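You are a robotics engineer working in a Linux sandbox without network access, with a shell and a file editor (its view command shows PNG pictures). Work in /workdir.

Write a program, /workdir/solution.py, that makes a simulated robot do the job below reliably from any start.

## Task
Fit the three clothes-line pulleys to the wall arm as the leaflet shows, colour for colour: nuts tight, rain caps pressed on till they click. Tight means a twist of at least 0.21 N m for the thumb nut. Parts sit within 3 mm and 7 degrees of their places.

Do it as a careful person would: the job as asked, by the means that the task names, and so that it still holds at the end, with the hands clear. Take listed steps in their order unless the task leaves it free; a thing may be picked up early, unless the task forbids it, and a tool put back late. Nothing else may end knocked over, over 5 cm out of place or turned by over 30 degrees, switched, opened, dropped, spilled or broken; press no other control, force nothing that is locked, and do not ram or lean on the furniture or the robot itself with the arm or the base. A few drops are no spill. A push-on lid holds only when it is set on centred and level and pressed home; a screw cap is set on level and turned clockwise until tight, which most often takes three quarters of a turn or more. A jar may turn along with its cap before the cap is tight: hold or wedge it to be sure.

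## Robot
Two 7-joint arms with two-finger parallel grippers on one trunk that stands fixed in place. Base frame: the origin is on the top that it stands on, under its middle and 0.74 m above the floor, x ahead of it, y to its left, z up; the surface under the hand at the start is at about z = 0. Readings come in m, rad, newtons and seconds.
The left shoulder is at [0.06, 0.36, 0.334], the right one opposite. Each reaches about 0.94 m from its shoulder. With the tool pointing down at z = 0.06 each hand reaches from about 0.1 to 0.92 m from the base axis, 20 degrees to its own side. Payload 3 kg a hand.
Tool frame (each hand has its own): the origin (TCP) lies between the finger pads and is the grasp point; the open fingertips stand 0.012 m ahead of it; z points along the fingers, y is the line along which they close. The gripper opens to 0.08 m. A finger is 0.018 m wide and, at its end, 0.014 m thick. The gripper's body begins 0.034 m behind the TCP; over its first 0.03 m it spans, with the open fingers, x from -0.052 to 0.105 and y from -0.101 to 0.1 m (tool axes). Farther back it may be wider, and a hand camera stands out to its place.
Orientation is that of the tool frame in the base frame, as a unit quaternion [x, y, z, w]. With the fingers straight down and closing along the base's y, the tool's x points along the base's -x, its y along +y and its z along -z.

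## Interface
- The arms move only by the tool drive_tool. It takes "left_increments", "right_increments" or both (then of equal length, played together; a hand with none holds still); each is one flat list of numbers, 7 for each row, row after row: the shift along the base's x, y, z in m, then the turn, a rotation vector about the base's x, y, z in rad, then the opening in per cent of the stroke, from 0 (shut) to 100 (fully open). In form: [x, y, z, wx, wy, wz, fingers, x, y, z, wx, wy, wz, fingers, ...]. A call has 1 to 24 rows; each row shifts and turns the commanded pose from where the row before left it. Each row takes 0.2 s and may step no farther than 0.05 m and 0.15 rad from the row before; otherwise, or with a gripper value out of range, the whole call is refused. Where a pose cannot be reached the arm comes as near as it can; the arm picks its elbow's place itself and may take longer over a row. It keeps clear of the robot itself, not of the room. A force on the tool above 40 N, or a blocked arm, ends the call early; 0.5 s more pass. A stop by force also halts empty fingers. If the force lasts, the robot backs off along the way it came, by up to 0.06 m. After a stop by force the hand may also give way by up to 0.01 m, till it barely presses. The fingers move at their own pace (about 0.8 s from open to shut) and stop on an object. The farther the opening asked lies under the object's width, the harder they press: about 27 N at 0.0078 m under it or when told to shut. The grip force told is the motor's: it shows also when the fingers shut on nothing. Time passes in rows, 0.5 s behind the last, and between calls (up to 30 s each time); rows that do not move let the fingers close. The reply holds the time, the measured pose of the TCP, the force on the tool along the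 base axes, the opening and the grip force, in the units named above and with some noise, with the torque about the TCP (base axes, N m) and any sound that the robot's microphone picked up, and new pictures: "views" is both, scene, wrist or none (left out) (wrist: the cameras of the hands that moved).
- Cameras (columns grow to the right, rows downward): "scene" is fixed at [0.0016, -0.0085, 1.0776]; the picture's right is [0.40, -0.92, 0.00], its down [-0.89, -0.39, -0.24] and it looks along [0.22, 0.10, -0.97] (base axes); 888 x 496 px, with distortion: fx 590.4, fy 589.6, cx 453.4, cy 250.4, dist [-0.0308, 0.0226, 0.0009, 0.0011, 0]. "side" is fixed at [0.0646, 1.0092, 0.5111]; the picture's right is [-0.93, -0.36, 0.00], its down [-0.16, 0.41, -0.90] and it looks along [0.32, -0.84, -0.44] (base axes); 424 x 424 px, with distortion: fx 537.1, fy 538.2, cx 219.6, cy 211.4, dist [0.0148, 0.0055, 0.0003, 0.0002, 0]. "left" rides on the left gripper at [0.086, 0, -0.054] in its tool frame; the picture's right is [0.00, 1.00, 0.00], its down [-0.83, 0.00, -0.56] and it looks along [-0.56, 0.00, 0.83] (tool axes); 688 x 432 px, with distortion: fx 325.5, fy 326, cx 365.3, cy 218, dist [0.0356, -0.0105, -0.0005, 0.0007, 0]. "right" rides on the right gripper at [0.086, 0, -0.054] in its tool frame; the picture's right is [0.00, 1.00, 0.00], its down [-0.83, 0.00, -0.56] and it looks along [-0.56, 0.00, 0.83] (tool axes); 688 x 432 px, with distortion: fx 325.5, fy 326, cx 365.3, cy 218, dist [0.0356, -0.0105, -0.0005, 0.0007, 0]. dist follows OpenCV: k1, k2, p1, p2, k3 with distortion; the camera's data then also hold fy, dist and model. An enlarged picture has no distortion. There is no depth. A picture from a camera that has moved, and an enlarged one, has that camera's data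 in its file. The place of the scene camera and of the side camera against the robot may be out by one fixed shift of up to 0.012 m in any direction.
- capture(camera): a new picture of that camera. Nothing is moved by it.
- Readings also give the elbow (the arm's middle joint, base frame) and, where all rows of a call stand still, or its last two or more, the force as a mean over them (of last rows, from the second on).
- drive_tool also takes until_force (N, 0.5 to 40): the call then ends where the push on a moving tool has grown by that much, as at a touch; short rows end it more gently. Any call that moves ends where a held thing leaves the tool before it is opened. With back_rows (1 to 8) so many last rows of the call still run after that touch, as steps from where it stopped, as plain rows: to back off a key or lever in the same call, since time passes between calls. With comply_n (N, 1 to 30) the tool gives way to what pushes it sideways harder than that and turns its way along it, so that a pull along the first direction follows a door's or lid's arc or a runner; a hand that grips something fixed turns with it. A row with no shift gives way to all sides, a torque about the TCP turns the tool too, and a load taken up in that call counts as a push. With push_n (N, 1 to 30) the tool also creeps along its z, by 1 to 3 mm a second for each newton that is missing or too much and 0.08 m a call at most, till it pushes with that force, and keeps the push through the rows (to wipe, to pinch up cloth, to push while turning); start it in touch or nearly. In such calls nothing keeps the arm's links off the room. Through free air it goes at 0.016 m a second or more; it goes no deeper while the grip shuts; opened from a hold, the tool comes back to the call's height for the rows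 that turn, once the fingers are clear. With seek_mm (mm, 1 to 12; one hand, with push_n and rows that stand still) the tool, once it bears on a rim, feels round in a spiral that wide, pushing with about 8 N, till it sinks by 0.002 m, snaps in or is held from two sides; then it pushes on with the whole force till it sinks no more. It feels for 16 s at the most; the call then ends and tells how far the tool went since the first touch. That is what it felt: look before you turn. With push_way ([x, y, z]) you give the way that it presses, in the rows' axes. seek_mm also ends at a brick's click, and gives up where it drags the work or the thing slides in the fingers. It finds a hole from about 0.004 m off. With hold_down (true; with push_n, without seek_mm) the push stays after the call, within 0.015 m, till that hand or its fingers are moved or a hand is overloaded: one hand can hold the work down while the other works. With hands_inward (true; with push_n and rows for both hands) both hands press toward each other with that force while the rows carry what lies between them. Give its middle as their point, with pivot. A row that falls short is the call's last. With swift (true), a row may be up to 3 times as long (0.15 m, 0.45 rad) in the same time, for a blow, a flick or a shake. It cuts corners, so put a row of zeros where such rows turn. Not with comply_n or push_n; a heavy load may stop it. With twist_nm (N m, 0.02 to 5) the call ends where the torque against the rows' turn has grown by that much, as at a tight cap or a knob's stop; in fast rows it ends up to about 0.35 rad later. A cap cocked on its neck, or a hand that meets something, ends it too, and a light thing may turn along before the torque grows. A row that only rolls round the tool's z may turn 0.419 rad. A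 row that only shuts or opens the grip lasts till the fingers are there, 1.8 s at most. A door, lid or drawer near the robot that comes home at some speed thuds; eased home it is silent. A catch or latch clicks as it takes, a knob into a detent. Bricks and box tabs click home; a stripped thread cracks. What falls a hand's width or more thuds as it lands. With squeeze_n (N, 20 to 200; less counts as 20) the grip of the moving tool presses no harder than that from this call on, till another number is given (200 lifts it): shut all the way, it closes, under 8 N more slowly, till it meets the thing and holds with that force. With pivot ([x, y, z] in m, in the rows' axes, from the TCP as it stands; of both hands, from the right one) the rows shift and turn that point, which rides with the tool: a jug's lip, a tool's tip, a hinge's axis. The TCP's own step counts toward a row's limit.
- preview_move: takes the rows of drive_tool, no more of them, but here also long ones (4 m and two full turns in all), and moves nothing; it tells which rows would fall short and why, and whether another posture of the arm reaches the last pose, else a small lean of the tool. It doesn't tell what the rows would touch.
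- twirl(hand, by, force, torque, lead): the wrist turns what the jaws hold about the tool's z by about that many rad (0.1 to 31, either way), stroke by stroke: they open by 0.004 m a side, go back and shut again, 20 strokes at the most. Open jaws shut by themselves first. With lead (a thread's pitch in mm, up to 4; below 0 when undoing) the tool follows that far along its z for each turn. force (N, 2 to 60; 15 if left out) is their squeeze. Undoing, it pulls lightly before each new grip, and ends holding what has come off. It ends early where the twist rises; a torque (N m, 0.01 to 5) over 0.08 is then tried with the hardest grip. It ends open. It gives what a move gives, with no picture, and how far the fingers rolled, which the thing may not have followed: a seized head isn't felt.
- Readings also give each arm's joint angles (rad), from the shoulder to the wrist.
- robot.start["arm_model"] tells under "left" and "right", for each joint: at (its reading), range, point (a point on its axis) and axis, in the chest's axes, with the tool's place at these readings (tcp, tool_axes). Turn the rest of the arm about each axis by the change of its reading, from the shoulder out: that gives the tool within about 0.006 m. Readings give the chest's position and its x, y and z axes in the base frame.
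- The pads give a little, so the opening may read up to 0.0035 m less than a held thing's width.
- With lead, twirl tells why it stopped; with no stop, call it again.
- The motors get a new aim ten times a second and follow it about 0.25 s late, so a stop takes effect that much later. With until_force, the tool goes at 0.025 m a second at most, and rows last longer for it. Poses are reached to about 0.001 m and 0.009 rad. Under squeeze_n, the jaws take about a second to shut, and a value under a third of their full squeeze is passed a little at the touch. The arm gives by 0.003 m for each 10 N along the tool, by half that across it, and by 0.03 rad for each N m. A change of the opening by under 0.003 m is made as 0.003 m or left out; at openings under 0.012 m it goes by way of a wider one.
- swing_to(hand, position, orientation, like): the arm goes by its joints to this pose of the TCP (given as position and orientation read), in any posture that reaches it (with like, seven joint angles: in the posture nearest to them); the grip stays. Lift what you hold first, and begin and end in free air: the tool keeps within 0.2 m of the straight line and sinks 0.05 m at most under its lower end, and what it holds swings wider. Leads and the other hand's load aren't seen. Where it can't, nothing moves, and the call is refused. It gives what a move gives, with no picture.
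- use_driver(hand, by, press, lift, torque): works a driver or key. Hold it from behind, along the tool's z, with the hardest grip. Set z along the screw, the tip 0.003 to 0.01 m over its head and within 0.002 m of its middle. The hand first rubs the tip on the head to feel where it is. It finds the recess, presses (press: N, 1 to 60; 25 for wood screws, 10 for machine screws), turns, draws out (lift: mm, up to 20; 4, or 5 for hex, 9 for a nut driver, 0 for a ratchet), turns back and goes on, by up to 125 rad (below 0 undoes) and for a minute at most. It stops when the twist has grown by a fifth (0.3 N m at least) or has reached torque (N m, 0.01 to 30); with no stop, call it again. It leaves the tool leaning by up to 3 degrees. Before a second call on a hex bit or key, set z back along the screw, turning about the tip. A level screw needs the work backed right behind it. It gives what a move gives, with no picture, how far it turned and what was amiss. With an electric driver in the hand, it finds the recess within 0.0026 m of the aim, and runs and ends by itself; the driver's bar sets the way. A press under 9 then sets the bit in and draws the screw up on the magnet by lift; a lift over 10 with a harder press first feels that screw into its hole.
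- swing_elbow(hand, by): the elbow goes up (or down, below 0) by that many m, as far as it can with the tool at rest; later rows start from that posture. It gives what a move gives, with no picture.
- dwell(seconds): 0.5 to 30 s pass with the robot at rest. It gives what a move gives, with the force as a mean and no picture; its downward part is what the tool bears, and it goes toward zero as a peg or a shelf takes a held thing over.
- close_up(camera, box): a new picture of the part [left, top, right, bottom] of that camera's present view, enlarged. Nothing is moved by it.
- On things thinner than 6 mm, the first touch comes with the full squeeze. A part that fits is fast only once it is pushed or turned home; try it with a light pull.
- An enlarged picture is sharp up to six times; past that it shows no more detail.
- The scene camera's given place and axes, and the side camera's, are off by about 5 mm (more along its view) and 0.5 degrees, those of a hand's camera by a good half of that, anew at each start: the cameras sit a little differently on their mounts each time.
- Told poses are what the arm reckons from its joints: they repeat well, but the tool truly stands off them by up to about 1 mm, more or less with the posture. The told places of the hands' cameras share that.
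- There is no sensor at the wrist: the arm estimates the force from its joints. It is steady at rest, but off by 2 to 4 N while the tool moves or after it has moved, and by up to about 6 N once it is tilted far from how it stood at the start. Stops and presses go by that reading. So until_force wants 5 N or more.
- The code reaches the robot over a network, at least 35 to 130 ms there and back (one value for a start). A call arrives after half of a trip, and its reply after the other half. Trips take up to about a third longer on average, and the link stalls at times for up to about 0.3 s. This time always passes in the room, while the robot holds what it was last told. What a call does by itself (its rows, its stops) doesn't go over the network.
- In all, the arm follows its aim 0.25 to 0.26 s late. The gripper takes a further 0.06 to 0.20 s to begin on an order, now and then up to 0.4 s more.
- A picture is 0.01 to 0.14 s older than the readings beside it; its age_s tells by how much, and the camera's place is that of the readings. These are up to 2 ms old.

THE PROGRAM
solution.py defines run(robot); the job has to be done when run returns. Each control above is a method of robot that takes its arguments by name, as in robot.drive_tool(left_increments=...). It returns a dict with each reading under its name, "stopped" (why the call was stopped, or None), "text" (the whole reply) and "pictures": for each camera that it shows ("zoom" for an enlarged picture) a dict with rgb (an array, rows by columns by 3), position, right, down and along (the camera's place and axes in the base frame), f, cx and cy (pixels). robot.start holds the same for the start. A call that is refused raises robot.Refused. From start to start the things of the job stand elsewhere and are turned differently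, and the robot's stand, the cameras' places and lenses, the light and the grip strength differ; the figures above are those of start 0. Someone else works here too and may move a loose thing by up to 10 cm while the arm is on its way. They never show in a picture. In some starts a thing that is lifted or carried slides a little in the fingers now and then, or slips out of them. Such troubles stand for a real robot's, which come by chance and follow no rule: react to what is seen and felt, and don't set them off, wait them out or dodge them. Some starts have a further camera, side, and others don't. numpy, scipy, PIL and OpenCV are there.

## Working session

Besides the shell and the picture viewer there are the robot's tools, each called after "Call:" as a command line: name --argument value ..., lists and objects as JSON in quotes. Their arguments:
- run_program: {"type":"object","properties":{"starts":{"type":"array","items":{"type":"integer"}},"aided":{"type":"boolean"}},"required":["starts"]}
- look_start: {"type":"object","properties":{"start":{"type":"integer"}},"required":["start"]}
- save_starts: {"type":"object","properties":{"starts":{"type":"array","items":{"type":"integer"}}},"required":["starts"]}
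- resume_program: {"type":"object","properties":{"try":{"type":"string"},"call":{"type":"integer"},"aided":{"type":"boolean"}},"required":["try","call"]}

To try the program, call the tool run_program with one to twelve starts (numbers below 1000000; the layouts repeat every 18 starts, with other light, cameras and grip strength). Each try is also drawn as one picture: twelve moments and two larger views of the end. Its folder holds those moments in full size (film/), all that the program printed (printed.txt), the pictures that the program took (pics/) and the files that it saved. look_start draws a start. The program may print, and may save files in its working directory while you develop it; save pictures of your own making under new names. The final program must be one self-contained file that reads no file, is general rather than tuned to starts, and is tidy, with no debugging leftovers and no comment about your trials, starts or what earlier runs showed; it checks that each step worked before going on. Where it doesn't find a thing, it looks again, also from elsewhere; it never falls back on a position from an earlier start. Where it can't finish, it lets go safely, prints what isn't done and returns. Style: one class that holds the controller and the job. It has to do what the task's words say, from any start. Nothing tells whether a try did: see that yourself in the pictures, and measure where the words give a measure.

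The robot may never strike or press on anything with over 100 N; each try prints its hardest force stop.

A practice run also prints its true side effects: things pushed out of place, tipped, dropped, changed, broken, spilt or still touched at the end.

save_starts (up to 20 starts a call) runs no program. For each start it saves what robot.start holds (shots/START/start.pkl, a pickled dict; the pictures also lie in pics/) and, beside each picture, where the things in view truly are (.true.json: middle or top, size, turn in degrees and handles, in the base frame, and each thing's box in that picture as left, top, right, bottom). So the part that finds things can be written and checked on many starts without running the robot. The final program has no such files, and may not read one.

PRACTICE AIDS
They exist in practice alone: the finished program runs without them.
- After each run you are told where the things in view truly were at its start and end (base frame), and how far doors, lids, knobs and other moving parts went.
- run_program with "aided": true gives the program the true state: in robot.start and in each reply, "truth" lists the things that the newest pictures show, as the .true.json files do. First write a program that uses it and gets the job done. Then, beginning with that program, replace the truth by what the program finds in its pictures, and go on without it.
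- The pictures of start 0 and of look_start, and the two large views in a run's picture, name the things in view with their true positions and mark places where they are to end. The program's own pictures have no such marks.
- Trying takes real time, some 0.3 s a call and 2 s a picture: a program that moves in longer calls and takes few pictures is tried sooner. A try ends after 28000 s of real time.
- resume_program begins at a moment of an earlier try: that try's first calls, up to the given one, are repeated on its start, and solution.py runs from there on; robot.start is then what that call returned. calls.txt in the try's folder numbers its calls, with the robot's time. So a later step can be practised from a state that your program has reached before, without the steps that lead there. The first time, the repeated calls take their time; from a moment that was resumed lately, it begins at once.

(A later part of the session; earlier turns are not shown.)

```bash
cd /workdir; cat src/d_job.py
```

```text
# ---------------------------------------------------------------- the job

TIGHT = 0.3  # N m: the 0.21 that is asked for, and the play of the reading
PRESS = 30  # N
OUTLOOKS = {"left": [(0.32, 0.33), (0.32, 0.12), (0.32, 0.52)], "right": [(0.32, -0.17), (0.32, -0.33), (0.32, 0.0)]}


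class Mishap(Exception):
    """Something went wrong that another attempt may put right."""


class Stuck(Exception):
    """The job can't be finished."""


def turns(period):
    return [flat(0, 0, 0, yaw) for yaw in np.arange(0, 2 * np.pi - 0.01, period)]


class PulleyFitter:
    def __init__(self, robot):
        self.robot = robot
        self.readings, self.tool = {}, {}
        self.note(robot.start)
        self.aim = dict(self.tool)
        self.lens = {hand: make_view(robot.start["pictures"][hand]) for hand in SIDE}
        self.mount = {hand: np.eye(4) for hand in SIDE}
        self.opening = {hand: OPEN for hand in SIDE}
        self.working = "right"  # the other hand keeps out of its way
        self.clicked = False
        self.arm = self.leaflet = self.colours = None
        self.trays, self.loose = [], []
        self.stacks = [[], [], []]  # for each stud, the kinds of the parts that are home on it
        self.carried = None  # the part in the working hand
        self.begun = None  # the stud that may have a part on it that isn't home yet
        self.unclear = []  # places that have to be looked at again
        self.mistakes = []  # (rest, place) where a closer look showed no such part

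    # ------------------------------------------------------------ moving

    def note(self, reply):
        self.readings.update(reply)
        for hand in SIDE:
            if hand + "_position" in reply:
                axes = Rotation.from_quat(reply[hand + "_orientation"]).as_matrix()
                self.tool[hand] = frame(reply[hand + "_position"], axes)

    def gap(self, hand):
        return self.readings[hand + "_finger_gap"]

    def force(self, hand):
        return np.array(self.readings[hand + "_contact_force"])

    def rows(self, hand, poses):
        """Increments, in the robot's four decimals, that lead through the poses, and where they end."""
        aim, rows = self.aim[hand], []
        for pose in poses:
            step = np.round([*(pose[:3, 3] - aim[:3, 3]), *rotvec(pose[:3, :3] @ aim[:3, :3].T)], 4)
            aim = frame(aim[:3, 3] + step[:3], turned(step[3:]) @ aim[:3, :3])
            rows += [*step.tolist(), 100 * self.opening[hand] / OPEN]
        return {hand + "_increments": rows}, aim

    def drive(self, hand, poses, rest=1, **options):
        """Takes the tool through the poses. Gives the reason if it didn't get there."""
        poses = poses + (poses[-1:] or [self.aim[hand]]) * rest
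        for first in range(0, len(poses), 24):
            rows, aim = self.rows(hand, poses[first:first + 24])
            reply = self.robot.drive_tool(**rows, **options)
            self.note(reply)
            self.clicked |= "snap" in reply["text"]
            give = (6 if "until_force" in options else 2) * MM + 0.4 * MM * np.linalg.norm(self.force(hand))
            astray = apart(aim, self.tool[hand], give, 0.04)
            self.aim[hand] = self.tool[hand] if reply["stopped"] or astray else aim
            if reply["stopped"]:
                return reply["stopped"]
            if apart(aim, self.tool[hand], give + 8 * MM, 0.1) or (astray and first + 24 < len(poses)):
                return "the %s arm fell short" % hand
        return None

    def move(self, hand, poses):
        stopped = self.drive(hand, poses)
        if stopped:
            raise Mishap(stopped)

    def move_to(self, hand, goal):
        self.move(hand, straight(self.aim[hand], goal, 0.025))

    def feel_down(self, hand, goal, force, step=2 * MM):
        """Goes straight to the goal, but stops at a touch. Tells whether it did."""
        return self.drive(hand, straight(self.aim[hand], goal, step), until_force=force) is not None

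    def push(self, hand, goal, force, twist=0.0, centre=np.zeros(3)):
        """Pushes on toward the goal, if need be with a twist to and fro about an upright line.
        Tells whether it came to push with that force."""
        start = self.aim[hand]
        twists = itertools.cycle(twist * np.array([0.5, 1, 0.5, 0, -0.5, -1, -0.5, 0]))
        poses = [about(centre, spin(2, angle)) @ shifted(start, share * (goal - start)[:3, 3])
                 for share, angle in zip(np.linspace(0, 1, 25)[1:], twists)]
        return self.drive(hand, poses, rest=0, until_force=force) is not None

    def lift(self, hand, z=CLEAR_HEIGHT):
        self.drive(hand, straight(self.aim[hand], raised(self.aim[hand], z), 0.02))

    def set_fingers(self, hand, opening, **options):
        self.opening[hand] = min(opening, OPEN)
        self.drive(hand, [], rest=2, **options)

    def route(self, hand, goal):
        """The lowest way to the goal that is clear of things and within the joints' range."""
        start, cloud, options = self.aim[hand], self.cloud(), []
        for z in CLEAR_HEIGHT + np.array([0, 0.04, 0.08, 0.13, 0.2]):
            a, b = raised(start, z), raised(goal, z)
            across = polar_path(hand, a, b)
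            margin = min(min(clearance(pose, OPEN, cloud), 0.2 * joint_room(hand, pose)) for pose in across)
            up, down = (straight(p, q, 0.025) if abs(p[2, 3] - q[2, 3]) > MM else []
                        for p, q in ((start, a), (b, goal)))
            options.append((margin, up + across + down))
            if margin > 0.012:
                break
        return max(options, key=lambda option: option[0])[1]

    def take_turn(self, hand):
        if self.working != hand:
            self.park(self.working)
            self.working = hand

    def travel(self, hand, goal):
        self.take_turn(hand)
        self.move(hand, self.route(hand, goal))

    def park(self, hand):
        self.move(hand, self.route(hand, from_polar(hand, (0.5 * SIDE[hand], 0.39, 0.33, 0, 0.25))))

    def untwist(self, hand):
        """Swings the arm back into its usual posture if its wrist has turned over."""
        if abs(self.readings[hand + "_joint angles"][4]) > 1.55:
            self.lift(hand, 0.2)
            pose = from_polar(hand, (to_polar(hand, self.tool[hand])[0], 0.42, 0.25, 0, 0.25))
            self.note(self.robot.swing_to(hand=hand, position=pose[:3, 3].tolist(),
                                          orientation=Rotation.from_matrix(pose[:3, :3]).as_quat().tolist(),
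                                          like=list(self.robot.start[hand + "_joint angles"])))
            self.aim[hand] = self.tool[hand]

    def reaches(self, hand, pose):
        """Asks the robot whether it can come down to a pose."""
        poses = self.route(hand, raised(pose)) + [pose]
        rows, _ = self.rows(hand, poses[::-(len(poses) // 24 + 1)][::-1])
        return "fall short" not in self.robot.preview_move(**rows)["text"]

    # ------------------------------------------------------------ what stands on the table

    def fitted(self):
        return [(kind.shape, x * MM, kind.seat) for x, stack in zip(STUDS, self.stacks) for kind in stack]

    def assembly(self):
        return join([(WALL_ARM, 0, 0)] + self.fitted())

    def on_stud(self, stud, z, arm=None):
        return (self.arm if arm is None else arm) @ flat(STUDS[stud] * MM, 0, z)

    def cloud(self):
        """Points on everything that the hands must keep off."""
        points = [TRUNK] + [carry(part.pose, part.kind.skin) for part in self.loose]
        points += [carry(tray, TRAY_SKIN) for tray in self.trays]
        if self.leaflet is not None:
            points.append(carry(self.leaflet, SHEET_SKIN))
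        if self.arm is not None:
            points.append(carry(self.arm, WALL_ARM_SKIN))
            points += [carry(self.on_stud(stud, kind.seat), kind.skin)
                       for stud, stack in enumerate(self.stacks) for kind in stack]
        return np.vstack(points)

    def floor_at(self, point):
        inside = (np.all(np.abs(carry(invert(tray), point)[:2]) < TRAY_HALF) for tray in self.trays)
        return TRAY_FLOOR if any(inside) else 0.0

    # ------------------------------------------------------------ looking

    def look(self, hand, points=None):
        """A picture from the hand's camera; with points, an enlarged one that holds them."""
        if points is None:
            picture = self.robot.capture(camera=hand)["pictures"][hand]
        else:
            whole = self.lens[hand]
            whole.pose = self.tool[hand] @ CAMERA @ self.mount[hand]
            pixels, size = project(whole, points), np.array(whole.rgb.shape[1::-1])
            half = size / 2 * np.clip(((np.ptp(pixels, axis=0) + 20) / size).max(), 0.17, 0.99)
            middle = np.clip((pixels.min(0) + pixels.max(0)) / 2, half, size - half)
            box = [int(edge) for edge in (*(middle - half), *(middle + half))]
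            picture = self.robot.close_up(camera=hand, box=box)["pictures"]["zoom"]
        view = make_view(picture)
        axes = (view.pose @ invert(CAMERA))[:3, :3]  # a finer reading than the tool's own
        self.tool[hand] = frame(self.tool[hand][:3, 3], axes)
        view.pose = self.tool[hand] @ CAMERA @ self.mount[hand]
        view.screens = [(finger_shapes(self.gap(hand))[1], self.tool[hand])]
        return view

    def go_overhead(self, hand, x, y):
        """Holds the camera high over a place, looking down."""
        poses = [pose_at((x, y, 0.395), CAMERA[:3, 3], 0, lean) for lean in np.radians([34, 42, 50])]
        self.travel(hand, next((pose for pose in poses if joint_room(hand, pose) > 0.1), poses[-1]))

    def go_over_stud(self, hand, stud):
        above = self.on_stud(stud, 0.12)
        poses = [hand_pose(above[:3, 3], yaw_of(above) + turn, lean)
                 for turn in (np.pi / 2, -np.pi / 2) for lean in (0.17, 0.45)]
        self.travel(hand, easiest(hand, poses, OPEN, self.cloud())[1])

    def spot_tray(self, view):
        poses = [flat(*view.pose[:2, 3]) @ turn for turn in turns(np.radians(3))[:60]]
        pose, share = locate(TRAY, poses, [view], (0.15, 0.24, 0), 4 * MM, ROOM_FREEDOM, keep=6)
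        if share < 0.45:
            return None
        self.trays = [tray for tray in self.trays if np.linalg.norm(tray[:2, 3] - pose[:2, 3]) > 0.18]
        self.trays.append(levelled(pose))
        return self.trays[-1]

    def find_arm(self, hand):
        """Looks for the wall arm from above, till it is seen from straight over it."""
        for place in [(0.32, 0.12) if self.arm is None else self.arm[:2, 3], *OUTLOOKS[hand]]:
            for _ in range(3):
                self.go_overhead(hand, *place)
                poses = [flat(*place) @ turn for turn in turns(np.radians(2.5))]
                view = self.look(hand)
                pose, share = locate(self.assembly(), poses, [view], (0.2, 0.27, 0), 4 * MM, ROOM_FREEDOM, keep=6)
                if share < 0.42:
                    break
                if np.linalg.norm(pose[:2, 3] - place) < 0.06:
                    self.arm = levelled(pose)
                    return
                place = pose[:2, 3]
        raise Stuck("the wall arm is not to be seen")

    def read_leaflet(self, hand):
        for aside in (0, 0.06, -0.06, 0.15, -0.15):
            y = (self.arm if self.leaflet is None else self.leaflet)[1, 3] + aside
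            self.travel(hand, hand_pose((0.45, y, 0.32), 0, np.radians(-5)))
            poses = [flat(0.52, y, 0, yaw) for yaw in np.radians(np.arange(-24, 25, 1.5))]
            pose, share = locate(LEAFLET, poses, [self.look(hand)], (0.14, 0.25, 0), 4 * MM, ROOM_FREEDOM, keep=6)
            if share > 0.6:
                self.leaflet = levelled(pose)
                self.colours = read_plan(self.look(hand, carry(pose, PLAN_PANEL[::20, ::20].reshape(-1, 3))), pose)
                if self.colours:
                    return
        raise Stuck("the leaflet can't be read")

    def calibrate(self, hand):
        """Finds how the camera really sits on the hand, from the fingers and the level wall arm."""
        edges = finger_shapes(OPEN)[0]
        for stud in (1, 2, 0):
            self.go_over_stud(hand, stud)
            fingers = [carry(self.tool[hand], edges.points[edges.points[:, 1] * side > 0]) for side in SIDE.values()]
            beam = carry(self.on_stud(stud, 0), [(x, 0, z) for x in (-0.075, 0.075) for z in (BEAM_TOP, STUD_TOP)])
            views = [self.look(hand, points) for points in (None, *fingers, beam)]
            tool, screens = self.tool[hand], views[0].screens
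            for view in views:
                view.screens = []

            def remount(correction):
                for view in views:
                    view.pose = correction @ view.pose

            seen, finger_share = locate(edges, [tool], views, [0.012] * 3, 0.8 * MM, [4 * MM] * 3 + [0.008] * 3)
            remount(tool @ invert(seen))
            arms = [self.arm @ flat(0, 0, 0, yaw) for yaw in (0, -0.015, 0.015)]
            arm, arm_share = locate(self.assembly(), arms, views, (0.012, 0.012, 3 * MM), 1.5 * MM,
                                    [3 * MM] * 3 + [0.01] * 3, screens)
            if min(finger_share, arm_share) < 0.45:
                self.find_arm(hand)
                continue
            level = turned(np.cross(arm[:3, 2], UP))
            remount(frame(tool[:3, 3] - level @ tool[:3, 3], level))
            seen, _ = fit(edges, tool, views, [MM] * 3 + [1e-5, 1e-5, 0.005], (0.6 * MM, 0.4 * MM, 0.3 * MM))
            remount(tool @ invert(seen))
            self.mount[hand] = invert(tool @ CAMERA) @ views[0].pose
            for view in views:
                view.screens = screens
            return self.measure_arm(views[::3])
        raise Stuck("the %s camera can't make out the wall arm" % hand)

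    def measure_arm(self, views, others=()):
        """Where the wall arm is seen in close views: first with all that is on it, then by its own edges."""
        arms = [self.arm @ flat(0, 0, -MM, yaw) for yaw in (0, -0.02, 0.02, -0.045, 0.045)]
        arm, share = locate(self.assembly(), arms, views, (8 * MM, 8 * MM, 0), 1.2 * MM, LEVEL_FREEDOM, others)
        if share < 0.45:
            raise Mishap("the wall arm is not where it was")
        screens = [*others, *((shape, arm @ flat(x, 0, z)) for shape, x, z in self.fitted())]
        freedom = [0.7 * MM, 0.7 * MM, 0.3 * MM, 1e-4, 1e-4, 0.005]
        arm, _ = fit(WALL_ARM, arm, views, freedom, (0.7 * MM, 0.4 * MM, 0.3 * MM), screens)
        self.arm = levelled(arm)
        return arm

    def spot_parts(self, view, middle, half):
        """Forgets the loose parts in an area and gives those that the view shows there, each with its rank.
        Parts of the kind that is needed next are also looked for lying."""
        def inside(pose, margin):
            return np.all(np.abs(pose[:2, 3] - middle) < np.array(half) - margin)
< truncated lines 301-496 >
... > share + 0.15:
                pose, share = swung, swung_share
        if share < 0.3:
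            raise Mishap("the %s can't be made out in the fingers" % kind.name)
        return invert(self.tool[hand]) @ pose

    def put_pose(self, hand, stud):
        cost, pose = self.plan_put(hand, self.carried.kind, stud, self.carried.held, self.cloud())
        if cost == np.inf:
            raise Mishap("the %s sits too crooked in the fingers" % self.carried.kind.name)
        return pose

    def line_up(self, hand, stud):
        """Holds the carried part just over the stud, by sight. Gives the hand's pose that would
        have its foot on the table."""
        part, kind, hover = self.carried, self.carried.kind, STUD_TOP + 0.018
        self.travel(hand, shifted(self.put_pose(hand, stud), (hover - kind.lowered) * UP))
        for _ in range(6):
            self.check_hold(hand, kind)
            beam = carry(self.on_stud(stud, 0), [(x, y, BEAM_TOP) for x in (-0.04, 0.04) for y in (-0.02, 0.02)])
            close = self.look(hand, np.vstack([carry(self.tool[hand] @ part.held, kind.skin), beam]))
            part.held = self.measure_held(close, hand, kind, part.held)
            pose = self.tool[hand] @ part.held
            if tilt_of(pose) > 0.12:
                self.travel(hand, shifted(self.put_pose(hand, stud), (hover - kind.lowered) * UP))
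                continue
            place = self.on_stud(stud, 0, self.measure_arm([self.look(hand), close], [(kind.shape, pose)]))
            turn = wrap(yaw_of(place) - yaw_of(pose), np.pi) if kind is GUARD else 0
            upright = spin(2, turn) @ turned(np.cross(pose[:3, 2], UP)) @ pose[:3, :3]
            base = frame(place[:3, 3], upright) @ invert(part.held)
            if not apart(self.tool[hand], shifted(base, hover * UP), 3 * MM, 0.04):
                return base
            self.move_to(hand, shifted(base, hover * UP))
        raise Mishap("the %s won't line up with its stud" % kind.name)

    def thread_on(self, hand, kind, base):
        """Takes the carried part down its stud, feeling for the way where it catches. Tells whether it is on."""
        def foot():
            return self.tool[hand][2, 3] - base[2, 3]

        def down_to(height):
            return shifted(self.aim[hand], (base[2, 3] + height - self.aim[hand][2, 3]) * UP)

        def sink_to(height, force, step):
            touched = self.feel_down(hand, down_to(height), force, step)
            self.check_hold(hand, kind)
            return touched

        entry = STUD_TOP - kind.mouth
        self.move_to(hand, shifted(base, (STUD_TOP + 3 * MM) * UP))
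        self.check_hold(hand, kind)
        if kind is GUARD and sink_to(entry + 3 * MM, 9, 4 * MM):
            return False
        if sink_to(entry - 5 * MM, 7, MM) and foot() > entry - 4 * MM:
            self.drive(hand, [], rest=2, push_n=8, seek_mm=3, push_way=[0, 0, -1])
            self.check_hold(hand, kind)
            if foot() > entry - 4 * MM:
                return False
        if kind is CAP and not self.clicked:
            sink_to(kind.seat - 0.008, 28 - np.clip(self.force(hand)[2] - 3, 0, 12), MM)
        elif foot() > kind.lowered + MM:
            sink_to(kind.lowered - 1.5 * MM, 9, 2.5 * MM)
        if kind is GUARD and foot() > kind.seat + 2.5 * MM:
            self.push(hand, down_to(kind.seat - 1.5 * MM), 12, 0.05, (base @ self.carried.held)[:3, 3])
            self.check_hold(hand, kind)
        return kind is not GUARD or foot() < kind.seat + 2.5 * MM

    def put(self, hand, stud):
        for nudge in (0, -1, 1, -2, 2):
            base = self.line_up(hand, stud)
            if self.thread_on(hand, self.carried.kind, shifted(base, nudge * MM * unit(base[:3, 0] * (1, 1, 0)))):
                return self.let_go(hand)
        raise Mishap("the %s won't go onto its stud" % self.carried.kind.name)

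    def see_on_stud(self, hand, kind, stud):
        """The pose of a part on a stud, from the table under that stud; None if it isn't on it."""
        self.set_fingers(hand, OPEN)
        ends = [(x, y, z) for x in (-0.04, 0.04) for y in (-0.03, 0.03) for z in (BEAM_TOP, STUD_TOP + 0.015)]
        close = self.look(hand, carry(self.on_stud(stud, 0), ends))
        arm = self.measure_arm([self.look(hand), close], [(kind.shape, self.on_stud(stud, kind.lowered))])
        span = (STUD_TOP - kind.mouth - kind.seat) / 2
        hole = (kind.mouth + kind.height) / 2 * UP
        ways = spin(2, np.pi / 4 * np.array([0, 4, 1, 2, 3, 5, 6, 7]))
        cocked = [np.eye(4)] + [about(hole, turned(way @ (0.22, 0, 0))) for way in ways]
        for tilts, play in ((cocked[:3], 0.05) if kind is GUARD else (cocked[:1], 0.01), (cocked, 0.1)):
            poses = [self.on_stud(stud, kind.seat + span, arm) @ flat(0, 0, 0, yaw) @ tilt
                     for yaw in kind.rests[0].yaws for tilt in tilts]
            pose, share = locate(kind.shape, poses, [close], (MM, MM, span + 2 * MM), 0.8 * MM,
                                 [MM, MM, 3 * MM, play, play, 0.1], [(self.assembly(), arm)])
            pose = invert(self.on_stud(stud, 0, arm)) @ pose
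            if share > 0.4 and np.linalg.norm(carry(pose, hole)[:2]) < 4 * MM:
                return pose
        return None

    # ------------------------------------------------------------ making it fast

    def upright_hand(self, stud):
        """The hand for work that wants the fingers straight down over a stud."""
        def room(hand):
            bearing, radius = to_polar(hand, self.on_stud(stud, 0))[:2]
            return joint_room(hand, from_polar(hand, (bearing, radius, CLEAR_HEIGHT, -0.8 * SIDE[hand], 0)))
        return self.working if room(self.working) > 0.15 else max(SIDE, key=room)

    def press(self, kind, stud, foot):
        """Presses a part down with the flat fingertips, beside the stud. Tells whether it did so with full force."""
        hand = self.upright_hand(stud)
        gap = 0.0 if kind is CAP else 0.009 if kind is BUSH else 0.024
        top = self.on_stud(stud, kind.seat + kind.height)[:3, 3]
        cloud = self.cloud()
        cloud = cloud[np.linalg.norm(cloud[:, :2] - top[:2], axis=1) > 0.03]
        poses = [pose_at(top, FINGERTIP, yaw, 0) for yaw in np.radians(np.arange(0, 360, 15))]
        home = easiest(hand, poses, gap, cloud)[1]
        self.opening[hand] = gap
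        self.travel(hand, raised(home))
        rise = foot - kind.seat
        self.feel_down(hand, shifted(home, (rise + 2 * MM) * UP), 15, step=4 * MM)
        if kind is not CAP and rise > 2 * MM:  # a twist frees it where it jams; the last push is a straight one
            self.push(hand, shifted(home, min(-4 * MM, rise - 0.011) * UP), PRESS, 0.25, top)
            self.drive(hand, [shifted(self.tool[hand], MM * UP)])
        firm = self.push(hand, shifted(home, -0.018 * UP), PRESS)
        self.lift(hand)
        return firm

    def put_again(self, kind, stud, pose):
        """Takes a part that sits badly off its stud and puts it on anew."""
        place = self.on_stud(stud, pose[2, 3]) @ flat(0, 0, 0, yaw_of(pose))
        part = Bag(kind=kind, rest=kind.rests[0], place=place, pose=place, doubtful=False)
        plan = self.best_of(plan for plan in self.plans(part, stud) if plan.stud == stud)
        if plan is None:
            raise Stuck("the %s sits badly and can't be reached" % kind.name)
        self.opening[plan.hand] = OPEN
        self.travel(plan.hand, shifted(plan.grasp, 0.04 * UP))
        self.grip(plan, plan.grasp, invert(plan.grasp) @ self.on_stud(stud, 0) @ pose)
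        self.feel_down(plan.hand, raised(self.aim[plan.hand]), 15, step=4 * MM)
        self.put(plan.hand, stud)

    def twist_held(self, hand):
        """Turns a nut slowly on by one flat. Gives the twist that it withstood, or 0 if it went along."""
        torques, gaps = [], []
        for _ in range(14):
            self.drive(hand, [self.aim[hand] @ flat(0, 0, 0, 0.045)], rest=0)
            torques.append(self.readings[hand + "_wrist_torque"][2])
            gaps.append(self.gap(hand))
        return np.ptp(torques) if np.ptp(gaps) > 0.3 * MM else 0.0

    def screw_down(self, stud, foot):
        """Turns a nut clockwise, stroke by stroke. Tells whether it got tight."""
        hand, loose = self.upright_hand(stud), NUT.width + 0.012
        bearing, radius = to_polar(hand, self.on_stud(stud, 0))[:2]

        def at(yaw, to_go):
            return from_polar(hand, (bearing, radius, NUT.seat + 0.0165 + max(0, to_go) * PITCH / (2 * np.pi), yaw, 0))

        def roll(start, end, step, to_go, lead):
            yaws = np.linspace(start, end, int(abs(end - start) / step) + 2)
            self.move(hand, [at(yaw, to_go + lead * (yaw - start)) for yaw in yaws])

        cloud = self.cloud()
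        yaws = np.arange(-2.6, 2.61, 0.1) - 0.8 * SIDE[hand]
        usable = np.array([joint_room(hand, at(yaw, 0)) > 0.12 and clearance(at(yaw, 0), loose, cloud) > 2 * MM
                           for yaw in yaws])
        yaws = max(np.split(yaws[usable], np.flatnonzero(np.diff(np.flatnonzero(usable)) > 1) + 1), key=len)
        if len(yaws) < 10:
            raise Stuck("there is no room to turn the thumb nut")
        first, stroke = yaws[-1], yaws[-1] - yaws[0]
        to_go, tight = (foot - NUT.seat) / PITCH * 2 * np.pi, False
        self.opening[hand] = loose
        self.travel(hand, raised(at(first, to_go)))
        self.feel_down(hand, at(first, to_go), 8, step=4 * MM)
        while not tight and to_go > -9:
            self.set_fingers(hand, 0, squeeze_n=30)
            self.check_hold(hand, NUT)
            turn = min(stroke - 0.7, max(to_go + 1.5, 2.5)) if to_go < stroke else stroke
            roll(first, first - turn, 0.26, to_go, 1)
            to_go -= turn
            tight = to_go < 0 and self.twist_held(hand) > TIGHT
            self.set_fingers(hand, loose)
            if not tight:
                roll(to_polar(hand, self.aim[hand])[3], first, 0.38, to_go, 0)
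        self.lift(hand)
        return tight

    def make_fast(self, kind, stud):
        """Gets a part that was let go on a stud all the way home. Tells whether it is on the stud."""
        tight, firm_presses = False, 0
        for _ in range(6):
            pose = self.see_on_stud(self.working, kind, stud)
            if pose is None:
                return False
            foot = carry(pose, kind.skin)[:, 2].max() - kind.height
            fast = {NUT: tight, CAP: self.clicked or firm_presses > 1, GUARD: abs(wrap(yaw_of(pose), np.pi)) < 0.05}
            if fast.get(kind, True) and foot < kind.seat + kind.slack + MM * firm_presses:
                self.stacks[stud].append(kind)
                return True
            if kind is NUT:
                tight = self.screw_down(stud, foot)
            elif kind is GUARD:
                self.put_again(kind, stud, pose)
            else:
                firm_presses = min(2, firm_presses + self.press(kind, stud, foot))
        raise Stuck("the %s won't go home" % kind.name)

    # ------------------------------------------------------------ the steps

    def withdraw(self):
        """Gets the working hand clear, without dropping what it carries."""
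        if self.carried and self.gap(self.working) > 0.01:
            self.lift(self.working)
        else:
            self.let_go(self.working)
        self.untwist(self.working)

    def next_kind(self):
        return next((kind for kind in STEPS if any(kind not in stack for stack in self.stacks)), None)

    def put_right(self):
        """Deals with what an attempt that went wrong has left."""
        if self.begun is not None:
            self.find_arm(self.working)
        if self.carried:
            self.set_down(self.working)
            if self.begun is not None and self.stacks[self.begun][-1:] == [GUARD]:
                self.stacks[self.begun].pop()  # it may have left its slots, so it is checked again
            else:
                self.begun = None
        if self.begun is not None:
            self.go_over_stud(self.working, self.begun)
            if not self.make_fast(STEPS[len(self.stacks[self.begun])], self.begun):
                self.unclear.append(self.on_stud(self.begun, 0)[:2, 3])
            self.begun = None
        while self.unclear:
            x, y = self.unclear.pop()
            self.scan(self.hands_for(flat(x, y))[0], x, y)

    def search_for(self, kind, studs):
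        for hand in sorted(SIDE, key=lambda hand: hand != self.working):
            for x, y in OUTLOOKS[hand]:
                self.scan(hand, x, y)
                plan = self.choose(kind, studs)
                if plan:
                    return plan
        return None

    def fit_parts(self, count):
        """Goes on, in the leaflet's order, till so many parts are home."""
        for _ in range(10):
            self.put_right()
            if sum(map(len, self.stacks)) >= count:
                return
            kind = self.next_kind()
            studs = [stud for stud, stack in enumerate(self.stacks) if kind not in stack]
            plan = self.choose(kind, studs) or self.search_for(kind, studs) or self.make_room(kind)
            if plan is None:
                raise Stuck("no %s can be found and reached" % kind.name)
            self.unclear = [plan.part.place[:2, 3]]
            self.pick(plan)
            if plan.stud is None:
                self.unclear = []
                continue
            self.begun, self.clicked = plan.stud, False
            self.put(plan.hand, plan.stud)
            if self.make_fast(kind, plan.stud):
                self.begun, self.unclear = None, []
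        raise Stuck("too many attempts with one part")

    def persist(self, action, *arguments):
        for _ in range(10):
            try:
                return action(*arguments)
            except (Mishap, self.robot.Refused) as mishap:
                print("Trying again:", mishap)
                self.withdraw()
        raise Stuck("too many mishaps")

    def leave(self):
        """Ends with empty hands, clear of the work."""
        self.withdraw()
        if self.carried:
            self.set_down(self.working)
        self.park(self.working)

    def run(self):
        try:
            self.persist(self.survey)
            for done in range(len(STUDS) * len(STEPS)):
                self.persist(self.fit_parts, done + 1)
            print("All three pulleys are fitted.")
        except (Stuck, self.robot.Refused) as reason:
            print("Not finished:", reason)
            for stud, stack in enumerate(self.stacks):
                lacking = ", ".join(kind.name for kind in STEPS[len(stack):])
                print("Stud %d from the wall plate still lacks: %s" % (stud + 1, lacking or "nothing"))
        try:
            self.persist(self.leave)
        except (Stuck, self.robot.Refused) as reason:
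            print("The hand could not be cleared:", reason)


def run(robot):
    PulleyFitter(robot).run()
```

```bash
cd /workdir; cat src/b_models.py; cat dev/build.sh; cat dev/hook.py; ls dev/x
```

```text
# ---------------------------------------------------------------- the things of the job (mm)

ROOM_FREEDOM = [0.01, 0.01, 4 * MM, 0.004, 0.004, 0.1]
LEVEL_FREEDOM = [4 * MM, 4 * MM, 2 * MM, 1e-4, 1e-4, 0.1]
STUDS = np.array([-100, 0, 100])
BEAM_TOP, STUD_TOP, TRAY_FLOOR = 14 * MM, 68.3 * MM, 4 * MM
WALL_ARM = make_shape(
    rings=[(x, 3, 68.3) for x in STUDS],
    lines=[edge for x in STUDS for s in (-33.5, 33.5)
           for edge in rectangle(x + s - 2.25, x + s + 2.25, -7.65, 7.65, 14, 2)]
    + [((-195, y, 14), (155, y, 14), 7) for y in (-20, 20)] + [((155, -20, 14), (155, 20, 14), 4)]
    + rectangle(-205, -200, -60, 60, 60, 6),
    walls=[(x, 4, 14, 67.3) for x in STUDS],
    boxes=[((-200, -20, 0), (155, 20, 14)), ((-205, -60, 0), (-200, 60, 60)),
           *[((-200, -2, 14), (-200 + 11 * k, 2, 64 - 10 * k)) for k in (1, 2, 3, 4)]])
TRAY = make_shape(
    lines=[((-128, y, 14), (128, y, 14), 8) for y in (-93.5, -90, 90, 93.5)]
    + [((x, -77, 14), (x, 77, 14), 6) for x in (-144.5, -141, 141, 144.5)],
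    boxes=[((x - 3, -93.5, 0), (x + 3, 93.5, 14)) for x in (-141.5, 141.5)]
    + [((-144.5, y - 3, 0), (144.5, y + 3, 14)) for y in (-90.5, 90.5)])
BUSH_RINGS = [(0, 13, 0), (0, 13, 4), (0, 6.8, 24), (0, 4.25, 24)]
BUSH_WALLS = [(0, 13, 0, 4), (0, 7.5, 4, 23.2), (0, 6.8, 23, 24)]
BUSH = make_shape(rings=BUSH_RINGS, walls=BUSH_WALLS)
LYING_BUSH = make_shape(rings=BUSH_RINGS[:3], walls=BUSH_WALLS, step=3)
PULLEY = make_shape(rings=[(0, 29, 0), (0, 29, 18), (0, 9, 18)], walls=[(0, 29, z, z + 4.5) for z in (0, 4.5, 9, 13.5)])
GUARD = make_shape(
    rings=[(0, 4.65, 32)],
    lines=rectangle(-34.75, 34.75, -11.95, 11.95, 32, 2) + [((-32, y, 29), (32, y, 29), 4) for y in (-12, 12)]
    + [((x, y, 5.5), (x, y, 29), 3) for x in (-35, -32, 32, 35) for y in (-12, 12)]
    + [((x, -7, 0), (x, 7, 0), 3) for x in (-35, -32, 32, 35)],
    boxes=[((-35, -12, 29), (35, 12, 32))]
    + [((x - 1.5, -w, z), (x + 1.5, w, 32)) for x in (-33.5, 33.5) for w, z in ((12, 5.5), (7, 0))])
NUT_CORNERS = 15 * spin(2, np.radians(np.arange(15, 400, 30)))[:, :2, 0]
NUT = make_shape(rings=[(0, 5, 14)],
                 lines=[((*a, z), (*b, z), 2) for a, b in zip(NUT_CORNERS, NUT_CORNERS[1:]) for z in (4, 14)],
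                 walls=[(0, 14.55, 4, 9), (0, 14.55, 9, 14), (0, 9, 0, 4)])
CAP_WALLS = [(0, 8, 0, 14), (0, 5.5, 14, 15.8), (0, 3, 15, 17)]
CAP_DOME = [(x, 0, 4.8 + np.sqrt(149 - x * x)) for x in np.linspace(-8, 8, 6)]
CAP = make_shape(rings=[(0, 8, 0), (0, 8, 14)], walls=CAP_WALLS)
LYING_CAP = make_shape(rings=[(0, 8, 0)], lines=zip(CAP_DOME, CAP_DOME[1:]), walls=CAP_WALLS[:1])


class Kind(Bag):
    __eq__, __hash__ = object.__eq__, object.__hash__


def make_rest(shape, tilt, yaws):
    """A way to stand or lie, tilted about the part's x: its pose over a level place on the floor,
    and the turns in which it has to be looked for."""
    axes = spin(0, np.radians(tilt))
    points = skin(shape) @ axes.T
    pose = frame((0, -points[:, 1].mean() * abs(axes[2, 1]), -points[:, 2].min()), axes)
    freedom = (np.reshape(LEVEL_FREEDOM, (2, 3)) @ np.abs(axes)).ravel() + (0, 0, 0, 0.03 if tilt else 0, 0, 0)
    return Bag(shape=shape, pose=pose, yaws=np.radians(yaws), upset=tilt > 0, on_side=0 < tilt < 180, freedom=freedom)


def make_kind(name, rests, width, grip, seat, slack, lowered, period, mouth=0):
    """A kind of part: its width between the fingers, how far above its foot it is gripped, where its
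    foot is when it is home, how much higher it may then seem, how low the fingers take it, the turn
    (degrees) that leaves it looking the same, and how far above its foot its hole begins."""
    points = skin(rests[0].shape)
    return Kind(name=name, shape=rests[0].shape, skin=points, height=points[:, 2].max(), rests=rests,
                width=width * MM, grip=grip * MM, seat=seat * MM, slack=slack * MM, lowered=lowered * MM,
                period=np.radians(period), mouth=mouth * MM)


BUSH = make_kind("axle bush", [make_rest(BUSH, 0, [0]), make_rest(LYING_BUSH, 103, range(0, 360, 10))],
                 width=15, grip=18.5, seat=14, slack=1.7, lowered=14, period=15)
PULLEY = make_kind("pulley", [make_rest(PULLEY, 0, [0])],
                   width=58, grip=10, seat=18, slack=0.3, lowered=26, period=15)
GUARD = make_kind("line guard", [make_rest(GUARD, 0, range(0, 180, 5)), make_rest(GUARD, 90, range(0, 360, 5)),
                                 make_rest(GUARD, 180, range(0, 180, 5))],
                  width=70, grip=27, seat=9, slack=2, lowered=9, period=180, mouth=29)
NUT = make_kind("thumb nut", [make_rest(NUT, 0, [0, 10, 20])],
                width=29, grip=10.5, seat=41, slack=2.5, lowered=48, period=30)
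CAP = make_kind("rain cap", [make_rest(CAP, 0, [0]), make_rest(LYING_CAP, 90, range(0, 360, 10))],
                width=16, grip=11.5, seat=59.5, slack=3, lowered=59.5, period=15)
STEPS = [BUSH, PULLEY, GUARD, NUT, CAP]
PITCH, GUARD_BREADTH = 1.25 * MM, 24 * MM
WALL_ARM_SKIN, TRAY_SKIN, TRAY_HALF = skin(WALL_ARM), skin(TRAY), (0.141, 0.09)
SHEET_CORNERS = [(0, -212, 1), (0, 212, 1), (152, 212, 264), (152, -212, 264)]
LEAFLET = make_shape(lines=[(SHEET_CORNERS[i - 1], SHEET_CORNERS[i], 8) for i in range(4)])
COLOURS = ("red", "green", "blue")


def on_sheet(across, up):
    """Points on the leaflet, in its frame, from mm across it and up its slope."""
    return np.stack(np.broadcast_arrays(up * 0.5, across, up * 0.866 + 1), -1) * MM


PLAN_PANEL = on_sheet(np.arange(-208, -96, 0.4), np.arange(25, 110, 0.4)[:, None])
SHEET_SKIN = on_sheet(np.linspace(-215, 215, 30), np.linspace(0, 308, 22)[:, None]).reshape(-1, 3)


def colour_of(view, kind, pose):
    """A pulley's colour, from its upper face; other parts are all alike."""
    if kind is not PULLEY:
        return None
    face = carry(pose, spin(2, np.arange(24) * np.pi / 12) @ (0.019, 0, 0.018))
    pixels = project(view, face[in_sight(view, face)] if in_sight(view, face).any() else face)
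    return COLOURS[np.median(sample(view.rgb, pixels[None])[0], 0).argmax()]


def read_plan(view, leaflet):
    """The pulleys' colours, from the wall plate on, in the leaflet's view from above; None if unclear."""
    panel = sample(view.rgb, project(view, carry(leaflet, PLAN_PANEL)))
    panel = cv2.GaussianBlur(panel.astype(np.float32), (0, 0), 1) + 1
    panel /= cv2.blur(cv2.morphologyEx(panel, cv2.MORPH_CLOSE, np.ones((61, 15))), (15, 15))
    ink = cv2.morphologyEx(np.uint8(panel.min(2) < 0.75), cv2.MORPH_CLOSE, np.ones((21, 1)))
    ink = cv2.morphologyEx(ink, cv2.MORPH_OPEN, np.ones((11, 11)))
    count, labels, stats, _ = cv2.connectedComponentsWithStats(ink)
    if count < 2:
        return None
    drawing = 1 + stats[1:, cv2.CC_STAT_AREA].argmax()
    left, _, width, height, _ = stats[drawing]
    places = []
    for channel in range(3):
        lead = (panel[..., channel] - np.delete(panel, channel, 2).max(2)) * (labels == drawing)
        columns = np.nonzero(lead > max(0.04, 0.6 * lead.max()))[1]
        if len(columns) < 20:
            return None
        places.append((np.median(columns) - left) / width)
    spacing = np.diff(np.sort(places))
    if width < 3 * height or spacing.min() < 0.18 or spacing.max() > 0.38:
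        return None
    towards_tip = np.sign(np.mean(places) - 0.5)  # the pulleys sit nearer to the tip than to the plate
    return [COLOURS[i] for i in np.argsort(towards_tip * np.array(places))]
#!/bin/bash
# usage: build.sh [final | experiment.py]
cd /workdir
cat src/a_core.py src/b_models.py src/c_arms.py src/d_job.py > solution.py
if [ "$1" != final ]; then cat dev/hook.py $1 >> solution.py; fi
python3 -c "import solution" && wc -l solution.py


# ======== dev hook (not part of the final program) ========
import os as _os, pickle as _pk, time as _tm, traceback as _tb
np.set_printoptions(precision=2, suppress=True, linewidth=200)
_LOG = []; _T0 = _tm.time()
_SELF = []
def _log(*a):
    if _LOG: print(*a, file=_LOG[0]); _LOG[0].flush()
def _p6(T): return np.r_[T[:3, 3] * 1000, np.degrees(rotvec(T[:3, :3]))].round(1)
def _fmt(x):
    if isinstance(x, np.ndarray) and x.shape == (4, 4): return str(_p6(x))
    if isinstance(x, Kind): return x.name
    if isinstance(x, Bag) and hasattr(x, 'grasp'): return 'plan(%s %s %s stud %s polar %s)' % (x.hand, x.part.kind.name, x.part.colour, x.stud, (to_polar(x.hand, x.grasp) * [57.3, 1000, 1000, 57.3, 57.3]).round())
    if isinstance(x, Bag): return '.'
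    if isinstance(x, (list, tuple)): return '(' + ', '.join(map(_fmt, x[:6])) + ')'
    if isinstance(x, float): return '%.4f' % x
    return str(x)[:90]
class _Proxy:
    def __init__(s, r):
        s.r = r; s.start = r.start; s.Refused = r.Refused; s.n = 0; s.k = 0; s.truth = None
        s.f = None if 'replay' in type(r).__dict__ else open('rec.pkl', 'wb'); s.save('start', {}, r.start)
    def save(s, name, kw, rep):
        if s.f:
            d = dict(rep); d['pictures'] = {k: {a: (b if a != 'rgb' else cv2.imencode('.jpg', b, [1, 97, cv2.IMWRITE_JPEG_SAMPLING_FACTOR, cv2.IMWRITE_JPEG_SAMPLING_FACTOR_444])[1] if False else None) for a, b in v.items()} for k, v in rep.get('pictures', {}).items()}
            _pk.dump((s.n, name, kw, d), s.f); s.f.flush()
    def __getattr__(s, name):
        def call(**kw):
            try: rep = getattr(s.r, name)(**kw)
            except s.Refused as e:
                s.n += 1; _log('   #%d REFUSED' % s.n, name, e); raise
            s.n += 1; s.save(name, kw, rep)
            s.k += len(rep.get('pictures', {}))
            if rep.get('truth'): s.truth = rep['truth']
            if name == 'drive_tool':
                h = 'left' if 'left_increments' in kw else 'right'; inc = np.reshape(kw[h + '_increments'], (-1, 7))
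                _log('   #%d t%.0f %s n%d d%s w%.2f g%.0f' % (s.n, rep['time'], h[0], len(inc), (inc[:, :3].sum(0) * 1000).round(1), inc[:, 5].sum(), inc[-1, 6]), {k: v for k, v in kw.items() if 'incr' not in k} or '',
                     '->', (np.array(rep[h + '_position']) * 1000).round(1), 'F', rep[h + '_contact_force'], 'Tz', rep[h + '_wrist_torque'][2], 'gap %.1f' % (rep[h + '_finger_gap'] * 1000), rep[h + '_gripper_force'],
                     (rep['stopped'] or '')[:110], [l for l in rep['text'].splitlines() if l.startswith('heard')] or '')
            elif name == 'preview_move': _log('   #%d preview' % s.n, rep['text'][:200])
            else: _log('   #%d' % s.n, name, kw.get('box', ''), 'P%d' % s.k, (rep.get('stopped') or '')[:200])
            return rep
        return call
def _wrap(name):
    f = getattr(PulleyFitter, name)
    def g(self, *a, **k):
        if name in ('choose', 'make_fast') and _LF and not _os.path.exists('state_%d.pkl' % _PX[0].n): _pk.dump(dict({a: b for a, b in self.__dict__.items() if a not in ('robot', 'readings', 'loose', 'stacks', 'mistakes', 'carried') and not callable(b)}, readings={a: b for a, b in self.readings.items() if a != 'pictures'}, loose=[dict(p.__dict__, kind=STEPS.index(p.kind), rest=[r is p.rest for r in p.kind.rests].index(True)) for p in self.loose], stacks=[[(STEPS.index(k), 0) for k in s] for s in self.stacks], lens={h: (v.rgb.shape, v.lens) for h, v in self.lens.items()}), open('state_%d.pkl' % _PX[0].n, 'wb'))
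        _log('>', name, _fmt(a), '[%.0f/%.0f]' % (_tm.time() - _T0, _tm.process_time())); r = f(self, *a, **k)
        if r is not None: _log('<', name, _fmt(r))
        if name == 'scan': _log('  loose', [(p.kind.name.split()[-1], p.colour or '', *(p.place[:2, 3] * 1000).round().astype(int).tolist(), int(np.degrees(tilt_of(p.pose))), '?' * int(p.doubtful)) for p in self.loose])
        return r
    setattr(PulleyFitter, name, g)
for _n in dir(PulleyFitter):
    if _n in 'find_arm read_leaflet calibrate scan choose pick put line_up measure_held see_on_stud put_again press screw_down make_fast search_for make_room fit_parts let_go twist_held set_down thread_on untwist withdraw'.split(): _wrap(_n)
_locate0 = locate
def locate(shape, poses, views, half, step, *a, **k):
    r = _locate0(shape, poses, views, half, step, *a, **k)
    import sys
    who = sys._getframe(1).f_code.co_name
    if who != 'candidates':
        _log('     locate', who, _p6(r[0]), 'share %.2f' % r[1], 'L%d' % _dump(who, shape, poses, views, half, step, a, k, r))
    return r
_NL = [0]; _LF = []
def _dump(who, shape, poses, views, half, step, a, k, r):
    _NL[0] += 1
    if _LF:
        _pk.dump(dict(i=_NL[0], who=who, shape=shape, poses=poses, views=[dict(k=v.k, pose=v.pose, screens=v.screens, meta=v.meta) for v in views], half=half, step=step, a=a, kw=k, r=r, truth=_PX[0].truth, n=_PX[0].n), _LF[0]); _LF[0].flush()
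    return _NL[0]
_PX = []
_make_view0 = make_view
def make_view(picture, *a):
    v = _make_view0(picture, *a); v.k = _PX[0].k if _PX else -1; v.meta = {a: b for a, b in picture.items() if a != 'rgb'}
    return v
_spot0 = PulleyFitter.spot_parts
def _spot(self, view, middle, half):
    _dump('spot_parts', None, middle, [view], half, 0, (), {}, None); return _spot0(self, view, middle, half)
PulleyFitter.spot_parts = _spot
def run(robot):
    _LOG[:] = [open(getattr(robot, 'logname', None) if 'replay' in type(robot).__dict__ else 'log.txt', 'w')]
    p = _Proxy(robot); _PX[:] = [p]; _LF[:] = [open('loc.pkl', 'wb')]
    try:
        if 'STATE' in globals():
            f = PulleyFitter.__new__(PulleyFitter); d = _pk.load(open(STATE, 'rb')); f.__dict__.update(d); f.robot = p
            f.loose = [Bag(**dict(q, kind=STEPS[q['kind']], rest=STEPS[q['kind']].rests[q.get('rest', 0)], place=q.get('place', q['pose']))) for q in d['loose']]; f.stacks = [[STEPS[k] for k, z in s] for s in d['stacks']]
            f.mistakes, f.carried, f.begun, f.unclear, f.clicked = [], None, d.get('begun'), d.get('unclear', []), d.get('clicked', False); f.mount = {h: frame(m[:3, 3], turned(rotvec(m[:3, :3]))) for h, m in f.mount.items()}; f.tool = {h: frame(m[:3, 3], turned(rotvec(m[:3, :3]))) for h, m in f.tool.items()}; d['aim'] = {h: frame(m[:3, 3], turned(rotvec(m[:3, :3]))) for h, m in d['aim'].items()}
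            f.lens = {h: Bag(rgb=np.zeros(v[0], np.uint8), lens=v[1]) for h, v in d['lens'].items()}; f.survey = lambda: None; f.aim = d.get('aim', dict(f.tool))
        else: f = PulleyFitter(p)
        globals().get('experiment', PulleyFitter.run)(f)
    except Exception:
        _log(_tb.format_exc()); print(_tb.format_exc().splitlines()[-1][:200])
base.py
c1.py
err.py
exp.py
facet.py
facet2.py
facet3.py
g1.py
g2.py
lu.py
lu2.py
lu3.py
lu4.py
lu5.py
ly.py
ly2.py
ly3.py
mc.py
nut1.py
nut2.py
nut3.py
nut4.py
pl.py
press1.py
tilt2.pkl
tilt2.py
tilt_chk.py
```

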